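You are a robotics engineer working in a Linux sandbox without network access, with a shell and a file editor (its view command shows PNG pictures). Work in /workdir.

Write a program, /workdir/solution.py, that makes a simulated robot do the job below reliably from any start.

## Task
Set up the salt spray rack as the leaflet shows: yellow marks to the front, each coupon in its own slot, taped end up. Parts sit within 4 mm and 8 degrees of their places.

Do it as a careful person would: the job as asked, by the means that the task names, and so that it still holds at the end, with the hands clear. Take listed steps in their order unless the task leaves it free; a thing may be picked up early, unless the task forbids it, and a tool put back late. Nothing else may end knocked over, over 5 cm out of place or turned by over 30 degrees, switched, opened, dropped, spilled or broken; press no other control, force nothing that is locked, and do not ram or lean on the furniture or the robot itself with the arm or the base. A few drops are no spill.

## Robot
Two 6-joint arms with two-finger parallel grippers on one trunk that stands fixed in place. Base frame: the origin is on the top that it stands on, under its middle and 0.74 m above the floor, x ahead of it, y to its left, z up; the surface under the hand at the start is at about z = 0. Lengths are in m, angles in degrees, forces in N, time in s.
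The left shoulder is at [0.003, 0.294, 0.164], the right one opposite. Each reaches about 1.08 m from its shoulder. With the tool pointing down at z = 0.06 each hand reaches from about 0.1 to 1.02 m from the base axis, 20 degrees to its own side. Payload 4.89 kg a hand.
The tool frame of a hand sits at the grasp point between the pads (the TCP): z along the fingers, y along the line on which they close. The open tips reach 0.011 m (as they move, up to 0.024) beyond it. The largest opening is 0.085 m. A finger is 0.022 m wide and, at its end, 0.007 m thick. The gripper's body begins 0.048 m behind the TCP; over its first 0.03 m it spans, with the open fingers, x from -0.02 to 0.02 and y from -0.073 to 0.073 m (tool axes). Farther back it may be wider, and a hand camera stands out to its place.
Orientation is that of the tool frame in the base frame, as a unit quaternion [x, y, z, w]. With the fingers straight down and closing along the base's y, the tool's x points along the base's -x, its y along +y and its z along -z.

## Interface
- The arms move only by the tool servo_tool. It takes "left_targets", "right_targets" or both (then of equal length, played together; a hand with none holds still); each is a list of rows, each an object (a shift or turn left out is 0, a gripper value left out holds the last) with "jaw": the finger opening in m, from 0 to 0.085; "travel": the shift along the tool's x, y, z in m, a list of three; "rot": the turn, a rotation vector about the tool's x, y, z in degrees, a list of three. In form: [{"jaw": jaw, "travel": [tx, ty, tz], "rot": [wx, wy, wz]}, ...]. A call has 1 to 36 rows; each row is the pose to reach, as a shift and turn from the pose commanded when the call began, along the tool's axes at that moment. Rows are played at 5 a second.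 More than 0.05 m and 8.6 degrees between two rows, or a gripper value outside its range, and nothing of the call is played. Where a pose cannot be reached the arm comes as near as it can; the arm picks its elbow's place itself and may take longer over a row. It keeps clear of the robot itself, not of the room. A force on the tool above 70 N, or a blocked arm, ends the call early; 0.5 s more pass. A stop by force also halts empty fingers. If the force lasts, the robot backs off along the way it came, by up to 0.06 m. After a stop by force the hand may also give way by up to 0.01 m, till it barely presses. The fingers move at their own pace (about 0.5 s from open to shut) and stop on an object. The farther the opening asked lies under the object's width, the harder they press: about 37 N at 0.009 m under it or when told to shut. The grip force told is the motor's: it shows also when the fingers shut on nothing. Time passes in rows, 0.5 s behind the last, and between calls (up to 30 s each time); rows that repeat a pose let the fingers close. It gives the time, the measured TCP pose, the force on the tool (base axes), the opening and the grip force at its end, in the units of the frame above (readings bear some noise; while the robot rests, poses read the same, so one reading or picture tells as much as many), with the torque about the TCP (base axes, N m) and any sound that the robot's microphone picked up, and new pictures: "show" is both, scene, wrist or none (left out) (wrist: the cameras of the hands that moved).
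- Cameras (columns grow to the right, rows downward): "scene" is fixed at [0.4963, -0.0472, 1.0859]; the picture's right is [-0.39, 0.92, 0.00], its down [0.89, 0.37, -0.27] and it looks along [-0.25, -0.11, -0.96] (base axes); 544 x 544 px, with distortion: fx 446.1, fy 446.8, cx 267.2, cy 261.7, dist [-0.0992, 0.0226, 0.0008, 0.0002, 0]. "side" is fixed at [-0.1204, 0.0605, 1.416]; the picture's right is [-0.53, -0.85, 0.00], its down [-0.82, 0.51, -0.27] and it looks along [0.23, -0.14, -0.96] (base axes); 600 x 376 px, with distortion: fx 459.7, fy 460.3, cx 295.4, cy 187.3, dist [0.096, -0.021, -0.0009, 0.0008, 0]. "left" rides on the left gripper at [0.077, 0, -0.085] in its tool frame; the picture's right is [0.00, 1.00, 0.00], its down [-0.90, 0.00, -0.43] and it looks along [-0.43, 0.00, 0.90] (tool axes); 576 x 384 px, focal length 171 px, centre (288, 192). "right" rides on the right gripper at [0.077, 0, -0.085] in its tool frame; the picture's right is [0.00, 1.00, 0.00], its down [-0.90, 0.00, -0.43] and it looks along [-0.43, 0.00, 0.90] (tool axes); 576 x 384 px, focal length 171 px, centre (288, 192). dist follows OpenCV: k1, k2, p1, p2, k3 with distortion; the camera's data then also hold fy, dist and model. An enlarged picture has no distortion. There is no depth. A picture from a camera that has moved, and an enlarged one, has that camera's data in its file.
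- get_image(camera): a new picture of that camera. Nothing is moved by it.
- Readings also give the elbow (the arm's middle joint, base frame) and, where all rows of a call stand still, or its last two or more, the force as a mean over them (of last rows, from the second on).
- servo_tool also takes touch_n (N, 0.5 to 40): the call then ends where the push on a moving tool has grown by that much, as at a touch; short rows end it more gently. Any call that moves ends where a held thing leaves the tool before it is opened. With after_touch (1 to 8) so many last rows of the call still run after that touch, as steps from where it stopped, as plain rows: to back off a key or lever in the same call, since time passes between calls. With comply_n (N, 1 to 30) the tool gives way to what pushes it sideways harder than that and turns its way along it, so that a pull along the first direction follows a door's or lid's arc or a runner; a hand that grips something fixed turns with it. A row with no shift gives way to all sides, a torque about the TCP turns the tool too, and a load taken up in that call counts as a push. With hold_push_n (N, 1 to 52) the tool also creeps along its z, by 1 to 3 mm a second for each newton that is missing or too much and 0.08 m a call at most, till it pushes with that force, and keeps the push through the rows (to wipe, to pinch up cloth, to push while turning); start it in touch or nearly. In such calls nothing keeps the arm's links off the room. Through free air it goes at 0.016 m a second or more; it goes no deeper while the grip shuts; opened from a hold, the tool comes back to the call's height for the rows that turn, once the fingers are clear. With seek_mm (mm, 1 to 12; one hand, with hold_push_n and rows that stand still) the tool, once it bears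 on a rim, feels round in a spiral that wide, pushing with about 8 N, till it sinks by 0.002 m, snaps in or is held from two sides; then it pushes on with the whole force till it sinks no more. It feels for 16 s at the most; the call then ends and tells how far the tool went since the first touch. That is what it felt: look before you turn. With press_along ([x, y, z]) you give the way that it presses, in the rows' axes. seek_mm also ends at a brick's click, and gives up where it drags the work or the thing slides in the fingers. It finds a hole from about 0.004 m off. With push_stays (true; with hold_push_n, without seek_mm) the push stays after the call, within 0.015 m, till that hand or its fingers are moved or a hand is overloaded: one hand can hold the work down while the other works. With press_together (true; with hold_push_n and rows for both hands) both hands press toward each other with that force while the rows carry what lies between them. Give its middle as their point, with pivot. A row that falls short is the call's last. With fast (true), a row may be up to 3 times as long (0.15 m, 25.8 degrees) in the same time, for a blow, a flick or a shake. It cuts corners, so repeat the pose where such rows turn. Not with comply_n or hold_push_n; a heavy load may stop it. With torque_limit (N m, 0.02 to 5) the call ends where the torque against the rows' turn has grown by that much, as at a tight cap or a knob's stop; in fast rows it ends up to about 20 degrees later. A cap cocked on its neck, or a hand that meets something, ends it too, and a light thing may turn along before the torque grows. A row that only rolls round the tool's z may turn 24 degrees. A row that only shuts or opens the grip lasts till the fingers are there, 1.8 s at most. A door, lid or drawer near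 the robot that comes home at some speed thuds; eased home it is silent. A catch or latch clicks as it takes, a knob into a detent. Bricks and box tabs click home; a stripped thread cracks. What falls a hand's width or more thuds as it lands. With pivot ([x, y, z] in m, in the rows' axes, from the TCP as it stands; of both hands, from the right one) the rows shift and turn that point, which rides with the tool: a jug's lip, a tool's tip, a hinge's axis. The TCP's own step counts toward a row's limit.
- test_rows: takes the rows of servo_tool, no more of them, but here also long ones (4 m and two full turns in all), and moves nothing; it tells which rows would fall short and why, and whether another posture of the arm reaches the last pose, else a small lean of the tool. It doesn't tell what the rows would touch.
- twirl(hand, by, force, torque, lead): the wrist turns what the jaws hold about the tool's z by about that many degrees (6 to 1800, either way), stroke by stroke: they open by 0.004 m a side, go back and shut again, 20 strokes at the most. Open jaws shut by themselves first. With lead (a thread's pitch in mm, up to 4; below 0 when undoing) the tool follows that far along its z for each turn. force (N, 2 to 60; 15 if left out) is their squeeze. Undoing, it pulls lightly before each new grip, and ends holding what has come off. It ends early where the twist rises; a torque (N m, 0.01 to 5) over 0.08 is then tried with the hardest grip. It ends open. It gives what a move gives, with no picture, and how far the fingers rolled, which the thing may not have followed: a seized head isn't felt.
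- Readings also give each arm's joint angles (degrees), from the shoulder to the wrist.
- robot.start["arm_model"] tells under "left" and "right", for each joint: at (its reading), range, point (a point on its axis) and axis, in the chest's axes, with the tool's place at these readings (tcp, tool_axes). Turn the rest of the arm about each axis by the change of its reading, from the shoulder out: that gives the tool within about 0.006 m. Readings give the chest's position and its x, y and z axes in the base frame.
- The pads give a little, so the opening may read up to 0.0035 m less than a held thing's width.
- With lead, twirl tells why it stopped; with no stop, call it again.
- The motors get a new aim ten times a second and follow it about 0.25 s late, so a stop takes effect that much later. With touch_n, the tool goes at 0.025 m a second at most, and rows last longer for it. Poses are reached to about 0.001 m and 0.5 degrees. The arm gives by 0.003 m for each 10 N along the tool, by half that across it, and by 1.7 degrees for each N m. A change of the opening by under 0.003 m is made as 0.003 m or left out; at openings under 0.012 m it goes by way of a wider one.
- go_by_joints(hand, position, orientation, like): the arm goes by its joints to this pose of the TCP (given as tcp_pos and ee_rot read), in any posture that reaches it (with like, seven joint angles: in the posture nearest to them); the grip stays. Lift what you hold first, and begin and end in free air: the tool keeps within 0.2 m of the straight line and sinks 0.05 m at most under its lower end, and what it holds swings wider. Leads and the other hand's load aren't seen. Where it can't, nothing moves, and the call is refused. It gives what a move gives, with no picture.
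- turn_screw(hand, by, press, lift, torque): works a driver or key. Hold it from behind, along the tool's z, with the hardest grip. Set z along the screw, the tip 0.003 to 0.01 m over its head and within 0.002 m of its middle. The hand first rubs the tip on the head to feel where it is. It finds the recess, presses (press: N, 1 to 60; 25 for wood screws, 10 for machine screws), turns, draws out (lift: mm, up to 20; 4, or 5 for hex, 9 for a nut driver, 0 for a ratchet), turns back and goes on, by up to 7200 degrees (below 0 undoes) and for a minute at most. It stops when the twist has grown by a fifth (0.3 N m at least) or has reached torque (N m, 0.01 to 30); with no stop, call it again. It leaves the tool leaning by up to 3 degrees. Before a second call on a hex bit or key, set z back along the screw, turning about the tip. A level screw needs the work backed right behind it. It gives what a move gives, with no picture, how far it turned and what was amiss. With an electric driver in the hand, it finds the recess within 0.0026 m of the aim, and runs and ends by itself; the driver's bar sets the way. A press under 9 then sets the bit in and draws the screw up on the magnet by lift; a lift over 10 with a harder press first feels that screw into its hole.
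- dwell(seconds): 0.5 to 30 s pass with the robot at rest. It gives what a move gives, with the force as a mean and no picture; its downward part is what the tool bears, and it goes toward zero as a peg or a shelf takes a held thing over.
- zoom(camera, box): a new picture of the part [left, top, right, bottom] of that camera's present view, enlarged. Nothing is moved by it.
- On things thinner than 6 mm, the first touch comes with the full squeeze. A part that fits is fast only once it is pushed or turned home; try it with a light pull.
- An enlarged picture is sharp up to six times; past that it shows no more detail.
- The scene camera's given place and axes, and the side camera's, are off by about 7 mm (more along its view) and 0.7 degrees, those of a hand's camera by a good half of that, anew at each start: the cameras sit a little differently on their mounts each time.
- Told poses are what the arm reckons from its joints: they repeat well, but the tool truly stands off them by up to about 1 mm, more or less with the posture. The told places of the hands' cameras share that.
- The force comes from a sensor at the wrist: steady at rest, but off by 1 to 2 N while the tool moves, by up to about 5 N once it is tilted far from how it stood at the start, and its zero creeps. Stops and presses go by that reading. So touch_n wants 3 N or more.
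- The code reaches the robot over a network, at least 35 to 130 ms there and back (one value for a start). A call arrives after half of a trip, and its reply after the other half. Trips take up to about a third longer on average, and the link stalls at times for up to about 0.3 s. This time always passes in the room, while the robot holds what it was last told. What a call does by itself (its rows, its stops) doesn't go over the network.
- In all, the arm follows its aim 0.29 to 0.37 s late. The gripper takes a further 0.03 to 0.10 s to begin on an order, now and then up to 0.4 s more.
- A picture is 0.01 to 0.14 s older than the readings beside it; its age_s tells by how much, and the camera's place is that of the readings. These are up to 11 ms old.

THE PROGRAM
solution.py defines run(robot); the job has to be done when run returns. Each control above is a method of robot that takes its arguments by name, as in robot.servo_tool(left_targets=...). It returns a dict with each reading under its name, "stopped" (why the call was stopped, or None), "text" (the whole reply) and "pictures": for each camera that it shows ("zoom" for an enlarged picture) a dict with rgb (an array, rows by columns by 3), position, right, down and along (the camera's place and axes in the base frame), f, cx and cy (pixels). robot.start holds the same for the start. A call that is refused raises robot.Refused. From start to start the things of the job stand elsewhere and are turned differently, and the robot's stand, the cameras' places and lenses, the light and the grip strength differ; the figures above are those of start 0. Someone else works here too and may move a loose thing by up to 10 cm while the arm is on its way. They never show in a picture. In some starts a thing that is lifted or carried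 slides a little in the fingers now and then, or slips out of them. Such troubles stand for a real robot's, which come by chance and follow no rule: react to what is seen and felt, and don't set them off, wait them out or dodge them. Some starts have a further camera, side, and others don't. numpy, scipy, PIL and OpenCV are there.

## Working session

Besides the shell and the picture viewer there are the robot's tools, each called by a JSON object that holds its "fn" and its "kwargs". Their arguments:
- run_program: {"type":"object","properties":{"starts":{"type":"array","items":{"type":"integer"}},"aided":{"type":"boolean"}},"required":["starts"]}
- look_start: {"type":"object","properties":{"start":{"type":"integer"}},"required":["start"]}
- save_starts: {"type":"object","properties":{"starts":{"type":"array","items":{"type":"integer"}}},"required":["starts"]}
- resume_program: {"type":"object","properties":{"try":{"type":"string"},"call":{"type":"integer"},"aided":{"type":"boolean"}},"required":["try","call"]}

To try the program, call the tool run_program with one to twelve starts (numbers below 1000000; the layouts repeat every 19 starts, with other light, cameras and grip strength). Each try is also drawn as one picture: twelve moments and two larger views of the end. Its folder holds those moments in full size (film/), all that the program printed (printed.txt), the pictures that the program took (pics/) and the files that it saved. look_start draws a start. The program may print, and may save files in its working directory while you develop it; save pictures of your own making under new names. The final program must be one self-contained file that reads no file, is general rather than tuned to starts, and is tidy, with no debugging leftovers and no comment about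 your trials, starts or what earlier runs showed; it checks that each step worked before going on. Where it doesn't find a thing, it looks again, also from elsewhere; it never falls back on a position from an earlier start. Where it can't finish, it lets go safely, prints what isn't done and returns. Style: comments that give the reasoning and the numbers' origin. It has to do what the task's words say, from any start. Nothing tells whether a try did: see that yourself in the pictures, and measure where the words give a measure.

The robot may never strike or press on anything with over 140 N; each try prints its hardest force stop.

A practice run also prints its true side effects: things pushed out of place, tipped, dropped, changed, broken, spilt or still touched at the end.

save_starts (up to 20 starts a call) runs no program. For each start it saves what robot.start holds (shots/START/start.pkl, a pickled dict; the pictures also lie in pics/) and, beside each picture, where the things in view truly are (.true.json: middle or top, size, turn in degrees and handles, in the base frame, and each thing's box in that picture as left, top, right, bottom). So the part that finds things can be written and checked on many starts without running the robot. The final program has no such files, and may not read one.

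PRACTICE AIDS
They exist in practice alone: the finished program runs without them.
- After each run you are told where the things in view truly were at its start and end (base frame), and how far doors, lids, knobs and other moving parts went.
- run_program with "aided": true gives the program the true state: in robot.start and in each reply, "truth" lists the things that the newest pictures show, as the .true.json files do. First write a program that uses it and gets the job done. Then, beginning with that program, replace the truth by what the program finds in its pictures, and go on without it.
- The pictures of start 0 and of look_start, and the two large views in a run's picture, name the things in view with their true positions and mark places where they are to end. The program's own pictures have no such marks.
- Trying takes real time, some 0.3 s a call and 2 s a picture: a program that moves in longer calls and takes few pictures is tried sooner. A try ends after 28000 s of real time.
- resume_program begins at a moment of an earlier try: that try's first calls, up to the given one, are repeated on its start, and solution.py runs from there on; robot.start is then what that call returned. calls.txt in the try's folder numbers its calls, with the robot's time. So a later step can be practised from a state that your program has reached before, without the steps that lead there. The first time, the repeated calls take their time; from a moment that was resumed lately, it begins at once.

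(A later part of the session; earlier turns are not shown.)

```bash
cd /workdir && cat src/60_views.py src/70_scene.py
```

```text
# ------------------------------------------------------------------ pictures
# A hand's camera in its tool frame (x right, y down, z ahead), as told.
MOUNT = pose((0.077, 0, -0.085), np.array([[0, 1, 0], [-0.9026, 0, -0.4305], [-0.4305, 0, 0.9026]]).T)
# The table and the top of the base in the light that PAINTS are given for.
TABLE_RGB, BASE_RGB = np.array([52.0, 122.0, 175.0]), np.array([100.0, 111.0, 117.0])


class Camera:
    """What has been found out about a camera: how it truly sits, and its colour cast."""

    def __init__(self, picture):
        self.f, self.centre = picture["f"], np.array([picture["cx"], picture["cy"]])
        self.size = np.array(picture["rgb"].shape[1::-1])
        self.error, self.gain, self.blues, self.whitened = np.eye(4), np.ones(3), [], False

    def part(self, points, margin):
        """The box to enlarge, 3.5 times at most, for points given in the camera's frame."""
        half = middle = self.size / 2
        if points is not None:
            depth = np.maximum(points[:, 2:], 0.03)
            low = np.clip(self.centre + self.f * np.min((points[:, :2] - margin) / depth, 0), 0, self.size)
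            high = np.clip(self.centre + self.f * np.max((points[:, :2] + margin) / depth, 0), 0, self.size)
            half = half * np.clip(np.max((high - low) / self.size), 1 / 3.5, 1)
            middle = np.clip((low + high) / 2, half, self.size - half)
        return [int(round(v)) for v in (*(middle - half), *(middle + half))]

    def balance(self, picture):
        """Sets the gains so that the table, which fills much of a picture from high up, has its usual blue."""
        rgb = picture["rgb"][::4, ::4].reshape(-1, 3).astype(float)
        red, blue, bright = colour(rgb).T
        table = (red < -0.4) & (blue > 0.1) & (bright > 4)
        if table.sum() > 100 and not self.whitened:
            self.blues.append(np.median(rgb[table], 0))
            self.gain = TABLE_RGB / np.median(self.blues, 0)

    def whiten(self, views, base, solids):
        """Sets the hue for good by the base's grey top, for glare makes the table paler than it is."""
        top = (base.look.spot_normal[:, 2] > 0.9) & (base.look.spot_paint == PAINT_NAMES.index("grey"))
        X, greys = apply(base.T, base.look.spot[top]), []
        for view in views:
            if view.camera is self:
                greys += list(view.at(view.rgb, view.project(X[view.sees(X, solids)])) / view.gain)
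        if len(greys) > 50:
            hue = BASE_RGB / np.median(greys, 0).clip(1)
            self.gain, self.whitened = hue * self.gain[1] / hue[1], True


class View:
    """A picture with its camera's pose and the solids of the robot that may be in it."""

    def __init__(self, picture, camera, tool, robot):
        self.camera, self.robot, self.f, self.gain = camera, robot, picture["f"], camera.gain
        axes = np.column_stack([picture[k] for k in ("right", "down", "along")])
        self.told = pose((tool @ MOUNT)[:3, 3], Rotation.from_matrix(axes).as_matrix())
        self.centre = np.array([picture["cx"], picture["cy"]]) - 0.5
        rgb = picture["rgb"] * self.gain
        self.rgb = cv2.GaussianBlur(rgb.astype(np.float32), (0, 0), 0.8)
        self.last = np.array(rgb.shape[1::-1]) - 1
        self.code = (np.minimum(self.rgb, 255).astype(np.int32) // 4) @ np.array([4096, 64, 1], np.int32)

    @property
    def T(self):
        return self.told @ self.camera.error

    def project(self, X):
        d = apply(inv(self.T), X)
        return self.centre + self.f * d[..., :2] / np.maximum(d[..., 2:], 1e-4)

    def shows(self, uv, margin=3):
        return np.all((uv > margin) & (uv < self.last - margin), -1)

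    def at(self, image, uv):
        u, v = np.moveaxis(np.clip(uv + 0.5, 0, self.last).astype(int), -1, 0)
        return image[v, u]

    def likeness(self, paint, uv):
        return LIKENESS[paint, self.at(self.code, uv)]

    def rays(self, uv):
        return apply(self.T, np.insert((uv - self.centre) / self.f, 2, 1, -1)) - self.T[:3, 3]

    def cover(self, X):
        """The pixels (every second one) inside the outline of the points X, or next to it."""
        mask = np.zeros(self.code[::2, ::2].shape, np.uint8)
        if len(X):
            pixels = np.clip(self.project(X) / 2, -1e4, 1e4).round().astype(np.int32)
            cv2.fillConvexPoly(mask, cv2.convexHull(pixels), 1)
        return cv2.dilate(mask, None) > 0

    @cached_property
    def unblocked(self):
        """The pixels in which the robot is not before the table, worked out for every eighth."""
        u, v = np.meshgrid(np.arange(3.5, self.last[0], 8), np.arange(3.5, self.last[1], 8))
        ray, eye = self.rays(np.column_stack([u.ravel(), v.ravel()])), self.T[:3, 3]
        X = eye + ray * (eye[2] / np.maximum(-ray[:, 2:], 0.05))
        seen = (self.sees(X, []) & (ray[:, 2] < -0.05)).reshape(u.shape).astype(np.uint8)
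        return cv2.resize(seen, self.code.shape[::-1], interpolation=cv2.INTER_NEAREST) > 0

    def sees(self, X, solids):
        """Which points lie in the picture with neither the solids nor the robot before them."""
        seen, eye = self.shows(self.project(X)), self.T[:3, 3]
        if seen.any():
            # Only solids that reach into the cone from the eye round the points are tried.
            axis = X[seen].mean(0) - eye
            spread = norm(X[seen] - eye - axis).max()
            for s in solids + self.robot:
                t = np.clip((s.T[:3, 3] - eye) @ axis / (axis @ axis), 0, 1)
                if norm(eye + t * axis - s.T[:3, 3]) < norm(s.reach) * (1 + spread / norm(axis)) + t * spread:
                    seen &= ~s.blocks(eye, X)
        return seen


# ------------------------------------------------------------------ fitting a thing to its edges
PEAKS = 4


class Edges:
    """A thing's edge points in one view, each with the picture's edges within `reach` (m) of it."""

    def __init__(self, view, look, T, solids, reach):
        eye = view.T[:3, 3]
        i, outward, crease = look.outline(apply(inv(T), eye))
        seen = view.sees(apply(T, look.rim[i]), solids + [s.moved(T) for s in look.solids])
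        i, outward, self.crease = i[seen], outward[seen], crease[seen]
        self.view, self.X = view, apply(T, look.rim[i])
        if not len(i):
            return
        uv = view.project(self.X)
        along = unit(view.project(apply(T, look.rim[i] + 1e-5 * look.tangent[i])) - uv)
        out = along[:, ::-1] * [1, -1]
        out *= np.sign(np.sum(out * (view.project(apply(T, look.rim[i] + 1e-5 * outward)) - uv), 1))[:, None]
        # How the point moves along `out` in the picture (px) for a shift in the room (m).
        self.rate = np.column_stack([np.sum(out * (view.project(self.X + d) - uv), 1) / 1e-5 for d in 1e-5 * np.eye(3)])
        self.scale = view.f / norm(self.X - eye)
        wide = int(min(reach * self.scale.mean(), 60)) + 4
        steps = np.arange(-wide, wide + 1)
        line = uv[:, None] + steps[:, None] * out[:, None]
        rgb = np.mean([cv2.remap(view.rgb, (line + k * along[:, None]).astype(np.float32), None, cv2.INTER_LINEAR,
                                 borderMode=cv2.BORDER_REPLICATE) for k in (-1.5, 0, 1.5)], 0)
        # A change of hue counts for more than one of brightness, which shadows make as well.
        change = rgb[:, 2:] - rgb[:, :-2]
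        change = norm(change - 0.6 * change.mean(-1, keepdims=True))
        a, b, c = change[:, :-2], change[:, 1:-1], change[:, 2:]
        inside, outside = (view.likeness(look.rim_paint[i, None], line[:, 2:-2] + k * out[:, None])
                           for k in (-2.2, 2.2))
        merit = (b >= a) * (b > c) * b * b / (b * b + 4 ** 2) * (0.3 + 0.7 * inside)
        merit *= np.where(self.crease[:, None], 0.4, 1 - 0.4 * outside) * view.shows(line[:, 2:-2], 2)
        offset = steps[2:-2] + 0.5 * (a - c) / np.minimum(a - 2 * b + c, -1e-6)
        best = np.argsort(-merit, 1)[:, :PEAKS]
        self.offset, self.merit = np.take_along_axis(offset, best, 1), np.take_along_axis(merit, best, 1)
        self.full = np.where(self.crease, 0.4, 1.0)

    def slopes(self, F):
        """The points' moves in the picture for small shifts and turns along and about the axes of F."""
        return np.hstack([self.rate @ F[:3, :3], np.cross(self.X - F[:3, 3], self.rate) @ F[:3, :3]])


def slack(shifts, turns):
    """How far a pose may be off along (mm) and about (degrees) the three axes."""
    return np.concatenate([np.array(shifts) / 1000, np.radians(turns)])


def align(edges, J, reach, tries):
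    """The unknowns z (in units of their slack) that lay most edge points on edges; J is px per unit.

    Each try draws the points to the edges near them, in a range that narrows to a
    pixel; several tries keep a line from settling on its neighbour."""
    offset, merit, scale = (np.concatenate([getattr(e, k) for e in edges]) for k in ("offset", "merit", "scale"))
    rng = np.random.default_rng(0)
    z = rng.normal(size=(tries, J.shape[1]))
    z *= np.minimum(1, rng.uniform(0, 0.7 * reach, tries) / (np.std(z @ J.T / scale, 1) + 1e-9))[:, None]
    z[0] = 0
    for width in np.geomspace(0.35 * reach, 0.00025, 9):
        sigma = np.hypot(width * scale, 0.8)
        miss = offset - (z @ J.T)[..., None]
        near = merit * np.exp(-0.5 * (miss / sigma[:, None]) ** 2)
        # Neighbouring points share their errors, so ten of them count as one.
        weight = 0.1 / (near.sum(-1) + 0.2) / sigma ** 2
        H = (J.T * (weight * near.sum(-1))[:, None]) @ J + np.eye(J.shape[1])
        z += np.linalg.solve(H, ((weight * np.sum(near * miss, -1)) @ J - 0.3 * z)[..., None])[..., 0]
    return z[np.argmax(near.max(-1).sum(-1) - 0.5 * np.sum(z * z, 1))]


def fit(look, T, views, solids, play, axes=None, reach=0.008):
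    """The pose near T that suits the views best; `play` is the slack about `axes` (default: its own)."""
    while True:
        edges = [e for e in (Edges(v, look, T, solids, reach) for v in views) if len(e.X)]
        if not edges:
            return T
        F = T @ shift(*look.centre) if axes is None else axes
        z = align(edges, np.vstack([e.slopes(F) for e in edges]) * play, reach, 24 if reach > 0.002 else 1)
        T = F @ small(z * play) @ inv(F) @ T
        if reach < 0.002:
            return T
        reach /= 2.5


def colours(look, T, view, solids):
    """For each point on a thing's faces: how squarely the view shows it, and how well its colour suits.

    Seen at under 15 degrees a face only mirrors what is behind it, so it does not count."""
    X = apply(T, look.spot)
    facing = np.sum(look.spot_normal @ T[:3, :3].T * unit(view.T[:3, 3] - X), 1)
    facing *= (facing > 0.25) & view.sees(X, solids + [s.moved(T) for s in look.solids])
    return facing, view.likeness(look.spot_paint, view.project(X))


def agreement(look, T, views, solids):
    """How much of the thing is in view, and the shares of its edges and colours that are found there."""
    found = due = painted = spots = 0
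    for view in views:
        e = Edges(view, look, T, solids, 0.001)
        if len(e.X):
            sigma = np.hypot(0.0005 * e.scale, 1)[:, None]
            found += np.sum(np.max(e.merit * np.exp(-0.5 * (e.offset / sigma) ** 2), 1))
            due += e.full.sum()
        facing, suits = colours(look, T, view, solids)
        painted += facing @ suits
        spots += facing.sum()
    return due, found / max(due, 1), painted / max(spots, 1)


STANDING = slack((8, 8, 0), (0, 0, 5))
# The task gives the hand cameras' error as about 4 mm and 0.4 degrees.
MOUNT_SLACK = slack((5, 5, 5), (0.5, 0.5, 0.5))


def calibrate(things, views, hiding):
    """Fits the places of standing things and the cameras' errors together.

    A camera's error turns with its hand while the things stay, so views from
    different sides tell the two apart."""
    cameras = list({id(v.camera): v.camera for v in views}.values())
    for reach in (0.016, 0.008, 0.004, 0.002, 0.001):
        edges, rows = [], []
        for i, thing in enumerate(things):
            for view in views:
                e = Edges(view, thing.look, thing.T, hiding(thing), reach)
                if len(e.X):
                    J = np.zeros((len(e.X), len(things) + len(cameras), 6))
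                    J[:, i] = e.slopes(thing.T) * STANDING
                    J[:, len(things) + cameras.index(view.camera)] = -e.slopes(view.T) * MOUNT_SLACK
                    edges.append(e)
                    rows.append(J.reshape(len(J), -1))
        if not edges:
            return
        z = align(edges, np.vstack(rows), reach, 1).reshape(-1, 6)
        for thing, step in zip(things, z):
            thing.T = thing.T @ small(step * STANDING)
        for camera, step in zip(cameras, z[len(things):]):
            camera.error = camera.error @ small(step * MOUNT_SLACK)


# ------------------------------------------------------------------ what is where
# How far a thing may be from where it is thought to be: as it stood or in its seat (about
# upright axes), after a fall (about its own) and between the pads (about the tool's).
AT_REST = slack((3, 3, 0.5), (1.5, 1.5, 3))
CAPTIVE = slack((0.8, 0.8, 0), (0, 0, 0.8))
ANYHOW = slack((5, 5, 5), (8, 8, 8))
SEATED = slack((1.5, 1.5, 0.7), (1, 1, 1))
SLIDING = slack((6, 0.7, 0.7), (0.7, 0.7, 0.7))
SWINGING = slack((7, 7, 1), (2, 2, 6))
ADRIFT = slack((3, 3, 3), (0, 0, 0))  # what the two hands' cameras may differ by
# A score is the share of a thing's edges times that of its colours which the views bear out.
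# Close views give about 0.5 to 0.8 where it is and under 0.2 where it is not; far ones less.
LIKELY, SURE = 0.13, 0.3
# Of its edges alone a thing has over 0.32 borne out where it is, and mostly under 0.2 where it is not.
IN_PLACE = 0.27
Match = namedtuple("Match", "score T edges shown")
MARKS = [PAINT_NAMES.index(paint) for paint in ("yellow", "tape", "cap")]


def offset(kind, A, B):
    """How far apart two poses of a thing are, for all that one can see: (m at its middle, degrees)."""
    far = norm(apply(A, kind.look.centre) - apply(B, kind.look.centre))
    if kind.round:
        return far, angle(A[:3, 2], B[:3, 2])
    return far, min(gap(A @ a, B)[1] for a in kind.alike)


def within(kind, A, B, far, turned):
    return bool(np.all(np.less(offset(kind, A, B), (far, turned))))


class Scene:
    """The things on the table, as the pictures have shown them."""

    def __init__(self):
        kinds = (LEAFLET, BASE, FULL_STAND, REST, COMB, COMB, FUNNEL, FUNNEL, COLLECTOR, COLLECTOR, *COUPONS)
        self.things = [Thing(kind) for kind in kinds]
        self.leaflet, self.base, self.stand, self.rest = self.things[:4]
        self.parts = self.things[4:]
        self.table = None
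        self.rng = np.random.default_rng(0)

    def known(self, *but):
        return [t for t in self.things if t.known and t not in but]

    def lost(self):
        return [t for t in self.things if not t.known]

    def hiding(self, thing):
        return [s.moved(t.T) for t in self.known(thing) for s in t.look.solids]

    def obstacles(self, *but):
        return [s for t in self.things if t.T is not None and t not in but for s in t.solids()]

    def put(self, thing, T):
        # A round thing's x axis is kept level, so that level grasps are among its turns.
        if thing.kind.round:
            T = frame(T[:3, 3], T[:3, 2], np.cross(UP, T[:3, 2]) if abs(T[2, 2]) < 0.98 else (1, 0, 0))
        thing.T, thing.known = T, True

    def match(self, thing, T, views, play, axes=None, reach=0.008):
        """The best fit near T, with its score, its share of edges alone and how many edge points the views show."""
        hiding = self.hiding(thing)
        if play is None or (thing not in self.parts and play is not ADRIFT):
            play, axes = STANDING, pose(apply(T, thing.look.centre))
        T = fit(thing.look, T, views, hiding, play, axes, reach)
        shown, edges, colours = agreement(thing.look, T, views, hiding)
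        share = edges * min(shown / 25, 1)
        return Match(share * colours, T, share, shown)

    def best(self, thing, starts, views, play, axes=None, reach=0.008):
        return max((self.match(thing, T, views, play, axes, reach) for T in starts), key=lambda m: m.score)[:2]

    def refit(self, thing, views, play=AT_REST):
        """Brings a thing's pose up to date if the views bear it out; tells whether they do.

        Lines that run side by side are easily mistaken, so it stays near its pose unless one farther off is
        clearly better. If it was at rest and its edges are still there, its colours matter little: they change
        with what it mirrors."""
        near, far = (self.match(thing, thing.T, views, play, pose(thing.middle()), reach) for reach in (0.002, 0.008))
        best = far if far.score > 1.2 * near.score else near
        settled = thing not in self.parts or (play is AT_REST and near.edges > IN_PLACE + 0.08)
        if best.score < (LIKELY if settled else SURE):
            return False
        self.put(thing, best.T)
        return True

    def line_up(self, thing, views):
        """Long edges fit as well when slid along themselves, so a thing that stands is also tried to either side."""
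        if thing not in self.parts:
            starts = [thing.T @ shift(share * thing.look.size) for share in np.linspace(-0.4, 0.4, 15)]
            self.put(thing, self.best(thing, starts, views, None, reach=0.012)[1])

    def confirm(self, thing, T, views):
        """Fits a holder that can only be close to T; tells whether it may be there, for it is often mostly hidden."""
        match = self.match(thing, T, views, CAPTIVE, pose(apply(T, thing.look.centre)), 0.002)
        self.put(thing, match.T if match.score >= LIKELY else T)
        return match.score >= LIKELY or match.shown < 50

    def tell_ends(self, thing, views):
        """Turns a thing end for end, about any of its axes, if the views have its mark elsewhere.

        A mark counts for a pose where it is seen, and against it where it ought to be."""
        look, hiding = thing.look, self.hiding(thing)
        mark = np.isin(look.spot_paint, MARKS)

        def evidence(T):
            seen = [colours(look, T, view, hiding) for view in views]
            return sum(facing[mark] @ (suits[mark] - 0.3) for facing, suits in seen)

        axes, middle = "xyz" if thing in self.parts else "z", shift(*look.centre)
        turned = max((thing.T @ middle @ turn(axis, 180) @ inv(middle) for axis in axes), key=evidence)
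        if evidence(turned) > evidence(thing.T) + 0.5:
            self.put(thing, turned)

    def exposed(self, thing, T, views):
        """Whether the views show the thing's faces; a coupon seen along its plane has under 12 points in view."""
        return sum(colours(thing.look, T, view, self.hiding(thing))[0].sum() for view in views) > 18

    def refit_held(self, thing, tool, views):
        """The pose of a held thing, or None if it is not seen.

        Most likely it sits as it did; it may have slid down between the pads, and least
        likely it has swung about them. Each score is weighed by that."""
        axes = frame(tool[:3, 3], tool[:3, 1], -UP)
        slid = [pose(far * axes[:3, 0]) @ thing.T for far in (0, 0.008, 0.016, 0.024, -0.008)]
        tries = [(1, slid[:1], 0 * SEATED), (0.92, slid[:1], SEATED), (0.85, slid, SLIDING)]
        tries += [(0.72 - abs(swing) / 200, [axes @ turn("z", swing) @ inv(axes) @ T for T in slid], SWINGING)
                  for swing in (0, -15, 15, -30, 30, -45, 45)]
        most, best = LIKELY, None
        for weight, starts, play in tries:
            if most < 0.75 * weight:
                score, T = self.best(thing, starts, views, play, axes, 0.003 if len(starts) == 1 else 0.008)
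                if score * weight > most and (play is not SWINGING or score > SURE and self.exposed(thing, T, views)):
                    most, best = score * weight, T
        return best

    def anchor(self, view, thing):
        """Shifts a view so that it shows a thing just where that is held to be."""
        score, T = self.best(thing, [thing.T], [view], ADRIFT, pose(thing.middle()))
        if score >= LIKELY:
            view.told = thing.T @ inv(T) @ view.told

    def review(self, views, X):
        """Marks the things near the point X as lost that the views show not to be there."""
        for thing in [t for t in self.known() if norm(t.middle()[:2] - X[:2]) < 0.2 + t.look.size]:
            near = self.match(thing, thing.T, views, AT_REST, pose(thing.middle()), 0.002)
            if near.shown >= 50 and near.edges < IN_PLACE:
                far = self.match(thing, thing.T, views, AT_REST, pose(thing.middle()))
                thing.known = far.score >= SURE and within(thing.kind, far.T, thing.T, 0.008, 10)

    def possible(self, thing, T):
        """Whether a thing could be at T: between the walls, and in no other thing deeper than its seat lets it."""
        P = apply(T, thing.look.spot[:60])
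        _, far, right, left = self.table
        beyond = np.max([P[:, 0] - far, P[:, 1] - left, right - P[:, 1]], 0)
        if beyond.max() > 0.03 or beyond.mean() > 0.005:
            return False
        for other_thing in self.known(thing):
            inside = np.min([s.distance(P) for s in other_thing.solids()], 0) < 0.001
            if inside.mean() > (0.55 if thing in self.parts and other_thing.kind is not thing.kind else 0.2):
                return False
        return True

    def find(self, thing, views, area, hints=(), tumbled=False, least=LIKELY, not_at=()):
        """Searches the views for a thing: colours and hints say roughly where it may be, edges settle it."""
        def admitted(T):
            X = apply(T, thing.look.centre)
            in_view = any(view.shows(view.project(X)) for view in views)
            return in_view and all(norm(X - wrong) > 0.02 for wrong in not_at) and self.possible(thing, T)

        if not views:
            return False
        clues = [Clues(view, thing.look, self.known(thing), self.table) for view in views]
        found = [self.match(thing, T, views, ANYHOW) for T in hints]
        starts = []
        for lie in [*thing.kind.lies, None] if tumbled and thing in self.parts else [np.eye(4)]:
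            own = []
            for gain, T in candidates(thing.look, clues, area, lie, self.rng):
                if len(own) < 6 and not any(within(thing.kind, T, old, 0.2 * thing.look.size, 12) for _, old, _ in own):
                    own.append((gain, T, ANYHOW if lie is None else None))
            starts += own
        enough, reach = max(0, 0.4 * max(start[0] for start in starts)), 0.012 + 0.04 * thing.look.size
        found += [self.match(thing, T, views, play, reach=reach) for gain, T, play in starts if gain > enough]
        found = [match for match in found if match.score >= least and admitted(match.T)]
        if found:
            self.put(thing, max(found, key=lambda match: match.score).T)
            self.line_up(thing, views)
        return bool(found)

    def take_stock(self, views):
        """Finds all but the coupons, and with that how the cameras truly sit.

        Till they are set right all scores are low, so the things that are hardest to mistake come first."""
        others = (LEAFLET, BASE, FULL_STAND, REST, COMB, FUNNEL, COLLECTOR)
        for kinds, least in (((FUNNEL,), 0.08), ((LEAFLET, BASE), LIKELY), (others, 0.2), (others, 0.25)):
            things = [thing for thing in self.things if thing.kind in kinds]
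            for thing in things:
                thing.known = thing.known and self.match(thing, thing.T, views, None).score >= least
            for thing in things:
                if not thing.known and not self.find(thing, views, self.table, least=least):
                    thing.T = None
            calibrate(self.known(), views, self.hiding)
        for thing in self.known():
            self.line_up(thing, views)

    def vacant_holders(self):
        return [T for T in self.stand.T @ HOLDERS if all(norm(t.T[:3, 3] - T[:3, 3]) > 0.01 for t in self.known())]

    def sort_coupons(self, views):
        """Tells by their colours which coupon stands in which holder of the stand."""
        self.stand.kind = STAND
        coupons, spots = [t for t in self.things if t.kind in COUPONS], list(self.stand.T @ HOLDERS)
        plates = [COUPONS[0].solids[0].moved(T) for T in spots]
        hiding = [self.hiding(None) + plates[:i] + plates[i + 1:] for i in range(len(spots))]
        suits = [[agreement(t.look, T, views, solids)[2] for T, solids in zip(spots, hiding)] for t in coupons]
        for i, j in zip(*linear_sum_assignment(suits, maximize=True)):
            self.put(coupons[i], spots[j])
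        for coupon in coupons:
            coupon.known = self.refit(coupon, views)
```

```bash
cd /workdir && cat src/75_body.py src/65_search.py
```

```text
# ------------------------------------------------------------------ getting about and looking
# An empty hand travels 20 mm above whatever stands loose (79 mm at most), so that it does
# not matter if something has been moved there. Until the leaflet is found it stays above that.
OVER_LOOSE, OVER_LEAFLET = 0.1, 0.29
# A load is carried low and slowly (m a row), so that it does not get far if it slips out.
TRAVEL_STEP, CARRY_STEP = 0.045, 0.022
BEFORE_MAST = 106  # the first joint turns up to here before the mast is in the arm's way
# Postures with the hand high up, in which an arm can wait; at HOME it is over its own side.
PARKS = np.array([(q1, q2, q3, q2 + q3, 90, 0) for q1 in range(-150, BEFORE_MAST, 15)
                  for q2, q3 in ((0, 50), (0, 25), (-20, 70), (-40, 90), (-20, 95), (15, 40))], float)
HOME = np.array([0.0, -20, 70, 50, 90, 0])


class Grip:
    """What a hand holds. T is the tool's pose in the thing's frame; `plain` is whether it was well seen."""

    def __init__(self, hand, thing, width, T):
        self.hand, self.thing, self.width, self.T, self.plain = hand, thing, width, T, True


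def at_large(hand, Q):
    """Which postures have the hand neither behind the mast nor over the other shoulder, where it gets hemmed in."""
    X = skeleton(hand, Q)[0][:, :3, 3] * MIRROR[hand]
    return ((Q[:, 0] < BEFORE_MAST) & ((X[:, 0] > 0.03) | (X[:, 1] < -0.1))
            & (norm(X[:, :2] - ARM_FOOT[:2] * (1, -1)) > 0.22))


def patch(X, reach):
    """Points on a square of the table about X, at the height of things that lie on it."""
    return np.array([(X[0] + a, X[1] + b, 0.03) for a in (-reach, 0, reach) for b in (-reach, 0, reach)])


class Body(Arms):
    """The robot in its scene: it looks at things and finds its way round them."""

    def __init__(self, robot):
        super().__init__(robot)
        self.scene, self.grip = Scene(), None
        self.cameras = {hand: Camera(robot.start["pictures"][hand]) for hand in HANDS}
        self.busy = HANDS[0]  # the hand that travelled last
        self.trail = []  # the hands that were driven, each with the corners of its way, last first
        # The shoulders stay as they are until it has been seen what stands near them.
        self.locks = {hand: self.joints(hand)[0] + np.array([-1.5, 1.5]) for hand in HANDS}

    def call(self, name, **arguments):
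        reply = super().call(name, **arguments)
        if self.grip:
            self.grip.thing.T = self.tool(self.grip.hand) @ inv(self.grip.T)
            if "left the tool" in (reply.get("stopped") or ""):
                name = self.grip.thing.name
                self.lose()
                raise Trouble(f"the {name} has slipped out")
        return reply

    def lose(self):
        """Opens the hand and takes its part to be somewhere on the table below."""
        grip, self.grip = self.grip, None
        grip.thing.T = shift(z=-apply(grip.thing.T, grip.thing.look.corners)[:, 2].min()) @ grip.thing.T
        self.set_jaw(grip.hand, grip.width + PLAY)

    def holds(self, hand):
        return self.grip is not None and self.grip.hand == hand

    def arm(self, hand, skin=0.0):
        return arm_solids(hand, self.joints(hand), hand_spheres(self.jaw(hand)), skin)

    def floor(self, hand):
        return 0 if self.holds(hand) else OVER_LOOSE if self.scene.leaflet.known else OVER_LEAFLET

    def space(self, hand, alone=False):
        """The room that an arm has now; `alone` leaves the other arm out."""
        thing = load = None
        if self.holds(hand):
            thing = self.grip.thing
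            load = np.column_stack([apply(inv(self.grip.T), thing.kind.spheres[:, :3]), thing.kind.spheres[:, 3]])
        solids, q = self.scene.obstacles(thing), self.joints(hand)
        return Space(hand, self.jaw(hand), solids, self.scene.table,
                     self.locks[hand] if self.locks else swing(hand, q, solids),
                     None if alone else self.joints(other(hand)), load)

    def swings(self, move=None):
        """How far each arm can swing now, or once a move has been made."""
        postures, solids = {hand: self.joints(hand) for hand in HANDS}, self.scene.obstacles(move and move.thing)
        if move:
            postures[move.hand] = solve_arm(move.hand, move.put)[0]
            solids += [s.moved(move.place.rest()) for s in move.thing.kind.solids]
        return {hand: swing(hand, postures[hand], solids) for hand in HANDS}

    def drive(self, hand, q, detours=True):
        """Moves an arm into a posture; tells whether there was a way. It halts at each corner, not to cut it."""
        came = [corner for arm, corners in self.trail[:-9:-1] if arm == hand for corner in corners]
        legs = self.space(hand).route(self.joints(hand), q, self.floor(hand), detours, came)
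        step = CARRY_STEP if self.holds(hand) else TRAVEL_STEP
        if legs:
            self.trail.append((hand, [leg[0] for leg in legs[::-1]]))
        try:
            for leg in legs or []:
                self.follow(hand, skeleton(hand, stretch(leg, 0.004))[0], step, rest=2 * (leg is legs[-1]))
        except Short:
            return False
        return bool(legs)

    def parks(self, hand, poses):
        """Postures, best first, in which the other arm is high up and lets this one into the poses.

        It has to do so for the first two; for later ones it can still be moved."""
        idle, now = other(hand), self.joints(other(hand))
        goals = solve_arm(hand, poses)
        goals = goals[~np.isnan(goals[:, 0])]
        Q = np.vstack([goals, stretch([self.joints(hand), *goals], 0.08)])

        def room(q):
            return Space(hand, self.jaw(hand), [], self.scene.table, neighbour=q).gaps(Q)[:, 2]

        wanted = np.minimum(room(None), 0.03) - 0.005
        if np.all(room(now) >= wanted) and self.tool(idle)[2, 3] > 0.33:
            return [now]
        space = self.space(idle, alone=True)
        parks = np.unique(space.swung(PARKS + [0, 0, 0, 0, 0, now[5]]), axis=0)
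        parks = [(room(q), q) for q in parks[space.roomy(parks, OVER_LEAFLET)]]
        parks.sort(key=lambda park: (max(np.max(wanted - park[0]), 0), norm((park[1] - now) * SWEEP)))
        return [q for rooms, q in parks if np.all((rooms > np.minimum(wanted, -0.004))[:min(len(goals), 2)])][:6]

    def park(self, hand, postures):
        return any(np.array_equal(q, self.joints(hand)) or self.drive(hand, q, detours)
                   for detours, count in ((False, 6), (True, 2)) for q in postures[:count])

    def travel(self, hand, T, then=()):
        """Takes a hand to the pose T, with room for the poses that come `then`; tells whether it got there."""
        q = solve_arm(hand, T)[0]
        if np.isnan(q).any():
            return False
        if self.holds(other(hand)):  # that arm is to stay as it is
            return self.drive(hand, q)
        self.busy = hand
        parks = self.parks(hand, [T, *then])
        if not parks:
            return False
        if self.park(other(hand), parks) and self.drive(hand, q):
            return True
        self.draw_back(hand)
        return self.park(other(hand), self.parks(hand, [T, *then])) and self.drive(hand, q)

    def draw_back(self, first):
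        """Takes both arms HOME. Where they bar each other, they go back the way that they came."""
        def home(hand):
            return self.drive(hand, self.space(hand).swung(HOME + [0, 0, 0, 0, 0, self.joints(hand)[5]]))

        for hand, corners in self.trail[:-5:-1]:
            first_home = home(first)
            if home(other(first)) and (first_home or home(first)):
                break
            self.drive(hand, corners[-1])

    def look(self, hand, points=None, margin=0.015):
        """A view through the hand's camera, enlarged to the points if any are given."""
        camera, tool = self.cameras[hand], self.tool(hand)
        part = camera.part(None if points is None else apply(inv(tool @ MOUNT), points), margin)
        picture = self.call("zoom", camera=hand, box=part)["pictures"]["zoom"]
        if tool[2, 3] > OVER_LEAFLET:
            camera.balance(picture)
        robot = (arm_solids(hand, self.joints(hand), [], 0.01)[:-1] + MAST
                 + self.arm(other(hand), 0.008)
                 + [Solid(tool @ shift(*s[:3]), (0, 0, 0), s[3], True) for s in hand_spheres(self.jaw(hand))[:-3]])
        return View(picture, camera, tool, robot)

    def effort(self, hand, Q):
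        """How far it is to these postures (m); a change of hands counts as a metre, for the other has to make room."""
        return norm((Q - self.joints(hand)) * SWEEP) + (hand != self.busy)

    def around(self, points, distance, count, hands=HANDS, slopes=(45, 58, 72), subject=None, margin=0.015):
        """Up to `count` views of the points from `distance` away, from sides that are open and differ.

        The sides are drawn anew each time, so that a second look shows something new."""
        rng, X = self.scene.rng, (points.min(0) + points.max(0)) / 2
        a, e = (np.radians(v).ravel() for v in np.meshgrid(np.arange(0, 360, 30) + rng.uniform(0, 30), slopes))
        sights = np.column_stack([np.cos(a) * np.cos(e), np.sin(a) * np.cos(e), -np.sin(e)])
        laden = self.arm(self.grip.hand) if self.grip else []
        near = [s for s in self.scene.hiding(subject) + FIXED + laden if s.distance(X) < distance]
        hidden = np.array([np.any([s.blocks(X - distance * d, points) for s in near], 0).mean() for d in sights])
        if subject and subject.kind in COUPONS:
            hidden += 0.6 * (1 - np.abs(sights @ subject.T[:3, 1])) ** 2
        # The points are put 15 degrees above the picture's middle, clear of the fingers.
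        tools = np.array([frame(X - distance * d, d, np.cross(d, UP)) @ turn("z", roll) @ turn("x", -15) @ inv(MOUNT)
                          for d in sights for roll in (0, 90, 180, 270)])
        sights, cost = np.repeat(sights, 4, 0), np.repeat(5 * hidden, 4) + 1 + tools[:, 2, 2]
        Q, costs = {hand: solve_arm(hand, tools) for hand in hands}, {}
        for hand in hands:
            space = self.space(hand, alone=True)
            space.solids += grown(laden, GUARD_OTHER + 0.025)  # that arm has still to move a little
            costs[hand] = np.where(space.roomy(Q[hand], self.floor(hand)) & at_large(hand, Q[hand]), cost, np.inf)
        views = []
        for _ in range(count + 2):
            total = {h: costs[h] + np.nan_to_num(self.effort(h, Q[h])) for h in hands}
            hand = min(hands, key=lambda h: total[h].min())
            i = total[hand].argmin()
            if len(views) == count or np.isinf(total[hand][i]):
                break
            if self.jaw(hand) < 0.05:
                self.set_jaw(hand, 0.06)
            if self.travel(hand, tools[i]):
                views.append(self.look(hand, points, margin))
            costs[hand][i] = np.inf
            for h in hands:
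                costs[h] += 3 * np.exp(-(angle(sights, sights[i]) / (0.7 * (90 - np.mean(slopes)) + 12)) ** 2)
        return views

    def sweep(self, times=2, views=()):
        """Adds views from high up until each spot of the table has been seen so many times, or cannot be."""
        X = grid(self.scene.table + (0.02, 0, 0.02, 0), 0.05, 0.03)
        views, things, offers = list(views), self.scene.leaflet.solids() if self.scene.leaflet.known else [], []

        def worth(eye, seen):  # beyond half a metre things get too small
            return seen * np.minimum(0.5 / norm(X - eye), 1) ** 2

        for hand in HANDS:
            space = self.space(hand, alone=True)
            Q = space.draw(self.scene.rng, 1500)
            Q = Q[(np.abs(skeleton(hand, Q)[0][:, 2, 3] - 0.37) < 0.12) & at_large(hand, Q)]
            fixed = things + MAST + arm_solids(other(hand), self.joints(other(hand)), [], 0.01)[:3]
            for q in Q[space.roomy(Q, self.floor(hand))][:120]:
                tool = skeleton(hand, q)[0][0]
                eye, (x, y, z) = (tool @ MOUNT)[:3, 3], apply(inv(tool @ MOUNT), X).T
                seen = (np.abs(x) < z) & (y > -z) & (y < 0.15 * z)  # the part of the picture above the fingers
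                for s in fixed + arm_solids(hand, q, [], 0.01)[:5]:
                    seen[seen] = ~s.blocks(eye, X[seen])
                offers.append((hand, q, tool, eye, worth(eye, seen)))
        need = times - sum(worth(view.T[:3, 3], view.sees(X, things)) for view in views) + np.zeros(len(X))
        for _ in range(16):
            gains = [np.minimum(need.clip(0), offer[4]).sum() for offer in offers]
            if max(gains, default=0) < 6:
                break
            efforts = [2 + self.effort(*offer[:2]) for offer in offers]
            hand, _, tool, eye, shown = offers.pop(np.argmax(np.divide(gains, efforts)))
            if self.travel(hand, tool):
                views.append(self.look(hand, X[shown > 0], 0.03))
                need -= worth(eye, views[-1].sees(X, things))
                offers = [offer for offer in offers if norm(offer[3] - eye) > 0.06]
        return views


# ------------------------------------------------------------------ finding things
TABLE = PAINT_NAMES.index("table")


def table_extent(views):
    """The blue top's near, far, right and left edge. Walls stand on the last three."""
    x, y = np.meshgrid(np.arange(-0.4, 1.1, 0.005), np.arange(-1.2, 1.2, 0.005), indexing="ij")
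    blue = seen = 0
    for view in views:
        uv = view.project(np.stack([x, y, 0 * x], -1))
        clear = view.shows(uv) & view.at(view.unblocked, uv)
        seen, blue = seen + clear, blue + clear * (view.likeness(TABLE, uv) > 0.5)
    top = cv2.morphologyEx((blue > 0.4 * seen).astype(np.uint8), cv2.MORPH_OPEN, np.ones((5, 5)))
    # A row or column belongs to the table if 15 cm of it are blue.
    rows, columns = x[top.sum(1) >= 30, 0], y[0, top.sum(0) >= 30]
    if not (len(rows) and len(columns)):
        raise Trouble("the table top is not in view")
    # Whatever is hidden, it reaches at least round the feet of mast and arms.
    return np.array([min(rows.min(), -0.05), rows.max(), min(columns.min(), -0.52), max(columns.max(), 0.52)])


class Clues:
    """Where a view has colours of `look` that neither the table nor a known thing accounts for."""

    def __init__(self, view, look, known, table):
        self.view, self.look = view, look
        code = view.code[::2, ::2]
        top = np.stack(np.meshgrid(np.linspace(*table[:2], 30), np.linspace(*table[2:], 30), 0), -1).reshape(-1, 3)
        usable = view.unblocked[::2, ::2] & view.cover(top[apply(inv(view.T), top)[:, 2] > 0.02])
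        new = 1 - LIKENESS[TABLE, code]
        for thing in known:
            if not view.shows(view.project(apply(thing.T, thing.look.spot))).any():
                continue
            if thing.kind is LEAFLET:  # its drawings show every part
                usable &= ~view.cover(apply(thing.T, [*thing.look.corners, (-0.21, 0.097, 0), (0.21, 0.097, 0)]))
                continue
            for block in thing.look.blocks:
                inside = view.cover(apply(thing.T, np.vstack([block.low, block.top])))
                new[inside] *= 1 - LIKENESS[PAINT_NAMES.index(block.paint), code[inside]]
        # A pixel speaks for the thing if it has its colour and is new, and against it if it has not.
        paints, self.layer = np.unique(look.spot_paint, return_inverse=True)
        like = np.array([LIKENESS[paint, code] for paint in paints])
        self.maps = np.pad(usable * (like * (new - 0.15) - 0.45 * (1 - like)), ((0, 0), (1, 1), (1, 1)))
        lens = np.array([[view.f, 0, view.centre[0] + 3], [0, view.f, view.centre[1] + 3], [0, 0, 2]])
        self.onto_maps = lens @ inv(view.T)[:3]

    def gain(self, T, spots):
        """The clues that the thing would cover in each of the poses T, judged by its first so many points."""
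        P, N = self.look.spot[:spots], self.look.spot_normal[:spots]
        onto_maps = (self.onto_maps @ T).astype(np.float32).transpose(1, 0, 2)
        u, v, w = onto_maps @ np.insert(P, 3, 1, 1).T.astype(np.float32)
        w = np.maximum(w, 0.1)
        u, v = ((a / w).clip(0, n - 1).astype(np.int32) for a, n in zip((u, v), self.maps.shape[:0:-1]))
        eye = np.einsum("ki,kij->kj", self.view.T[:3, 3] - T[:, :3, 3], T[:, :3, :3])
        area = np.maximum(eye @ N.T - np.sum(P * N, 1), 0).astype(np.float32) / (w * w * w)
        return np.mean(area * self.maps[self.layer[:spots], v, u], 1)


def turns(vectors):
    T = np.tile(np.eye(4), (len(vectors), 1, 1))
    T[:, :3, :3] = Rotation.from_rotvec(vectors).as_matrix()
    return T


def candidates(look, clues, area, lie, rng):
    """Poses whose colours suit the clues, with their gains, best first; `lie` is how it lies, or None for anyhow.

    Random poses all over `area` are sifted with ever more points of the thing,
    and the best of them climb on by random steps."""
    def best(T, spots, n):
        # No one patch of the table gets more than a fifth of the places: it may only look alike.
        T = T[np.argsort(-sum(c.gain(T, spots) for c in clues))[:10 * n]]
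        patches = np.floor((T[:, :2, :3] @ look.centre + T[:, :2, 3]) / (2 * look.size)) @ (1, 1000)
        rank = np.zeros(len(T))
        for patch in set(patches):
            rank[patches == patch] = np.arange(np.sum(patches == patch))
        return T[rank < n / 5][:n]

    def lowest(T):
        return np.min(T[:, 2, :3] @ look.corners[::1 + len(look.corners) // 50].T + T[:, 2, 3:], 1)

    near, far, right, left = area
    anyhow = lie is None
    n = int(np.clip((far - near) * (left - right) * (3e5 if anyhow else 4e4), 3000, 1.5e5))
    T = turns(rng.uniform(0, 2 * np.pi, (n, 1)) * UP) @ (turns(rng.normal(size=(n, 3)) * 1.5) if anyhow else lie)
    T[:, 2, 3] += rng.exponential(0.012, n) * anyhow - lowest(T)
    T[:, :2, 3] = rng.uniform((near, right), (far, left), (n, 2)) - T[:, :2, :3] @ look.centre
    T = best(best(T, 24, 2000), 120, 60 if anyhow else 30)
    free = np.array([1] * 6 if anyhow else [1, 1, 0, 0, 0, 1])
    for size in np.geomspace(0.5, 0.03, 14 if anyhow else 9):
        step = rng.normal(size=(len(T) * 24, 6)) * free * size * rng.uniform(0.2, 1, (len(T) * 24, 1))
        step[::24] = 0
        step[1::24], step[2::24], step[3::24] = np.pi * np.eye(6)[3:] * free  # end for end
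        tried = np.repeat(T, 24, 0) @ shift(*look.centre)
        middles = tried[:, :3, 3] + step[:, :3] * look.size * 0.6
        tried = turns(step[:, 3:]) @ tried
        tried[:, :3, 3] = middles - tried[:, :3, :3] @ look.centre
        tried[:, 2, 3] -= np.minimum(lowest(tried), 0)
        gain = sum(c.gain(tried, 200) for c in clues).reshape(-1, 24)
        order = np.argsort(-gain.max(1))[:max(30, int(0.85 * len(T)))]
        T, gain = tried.reshape(-1, 24, 4, 4)[order, gain.argmax(1)[order]], gain.max(1)[order]
    return zip(gain, T)
```

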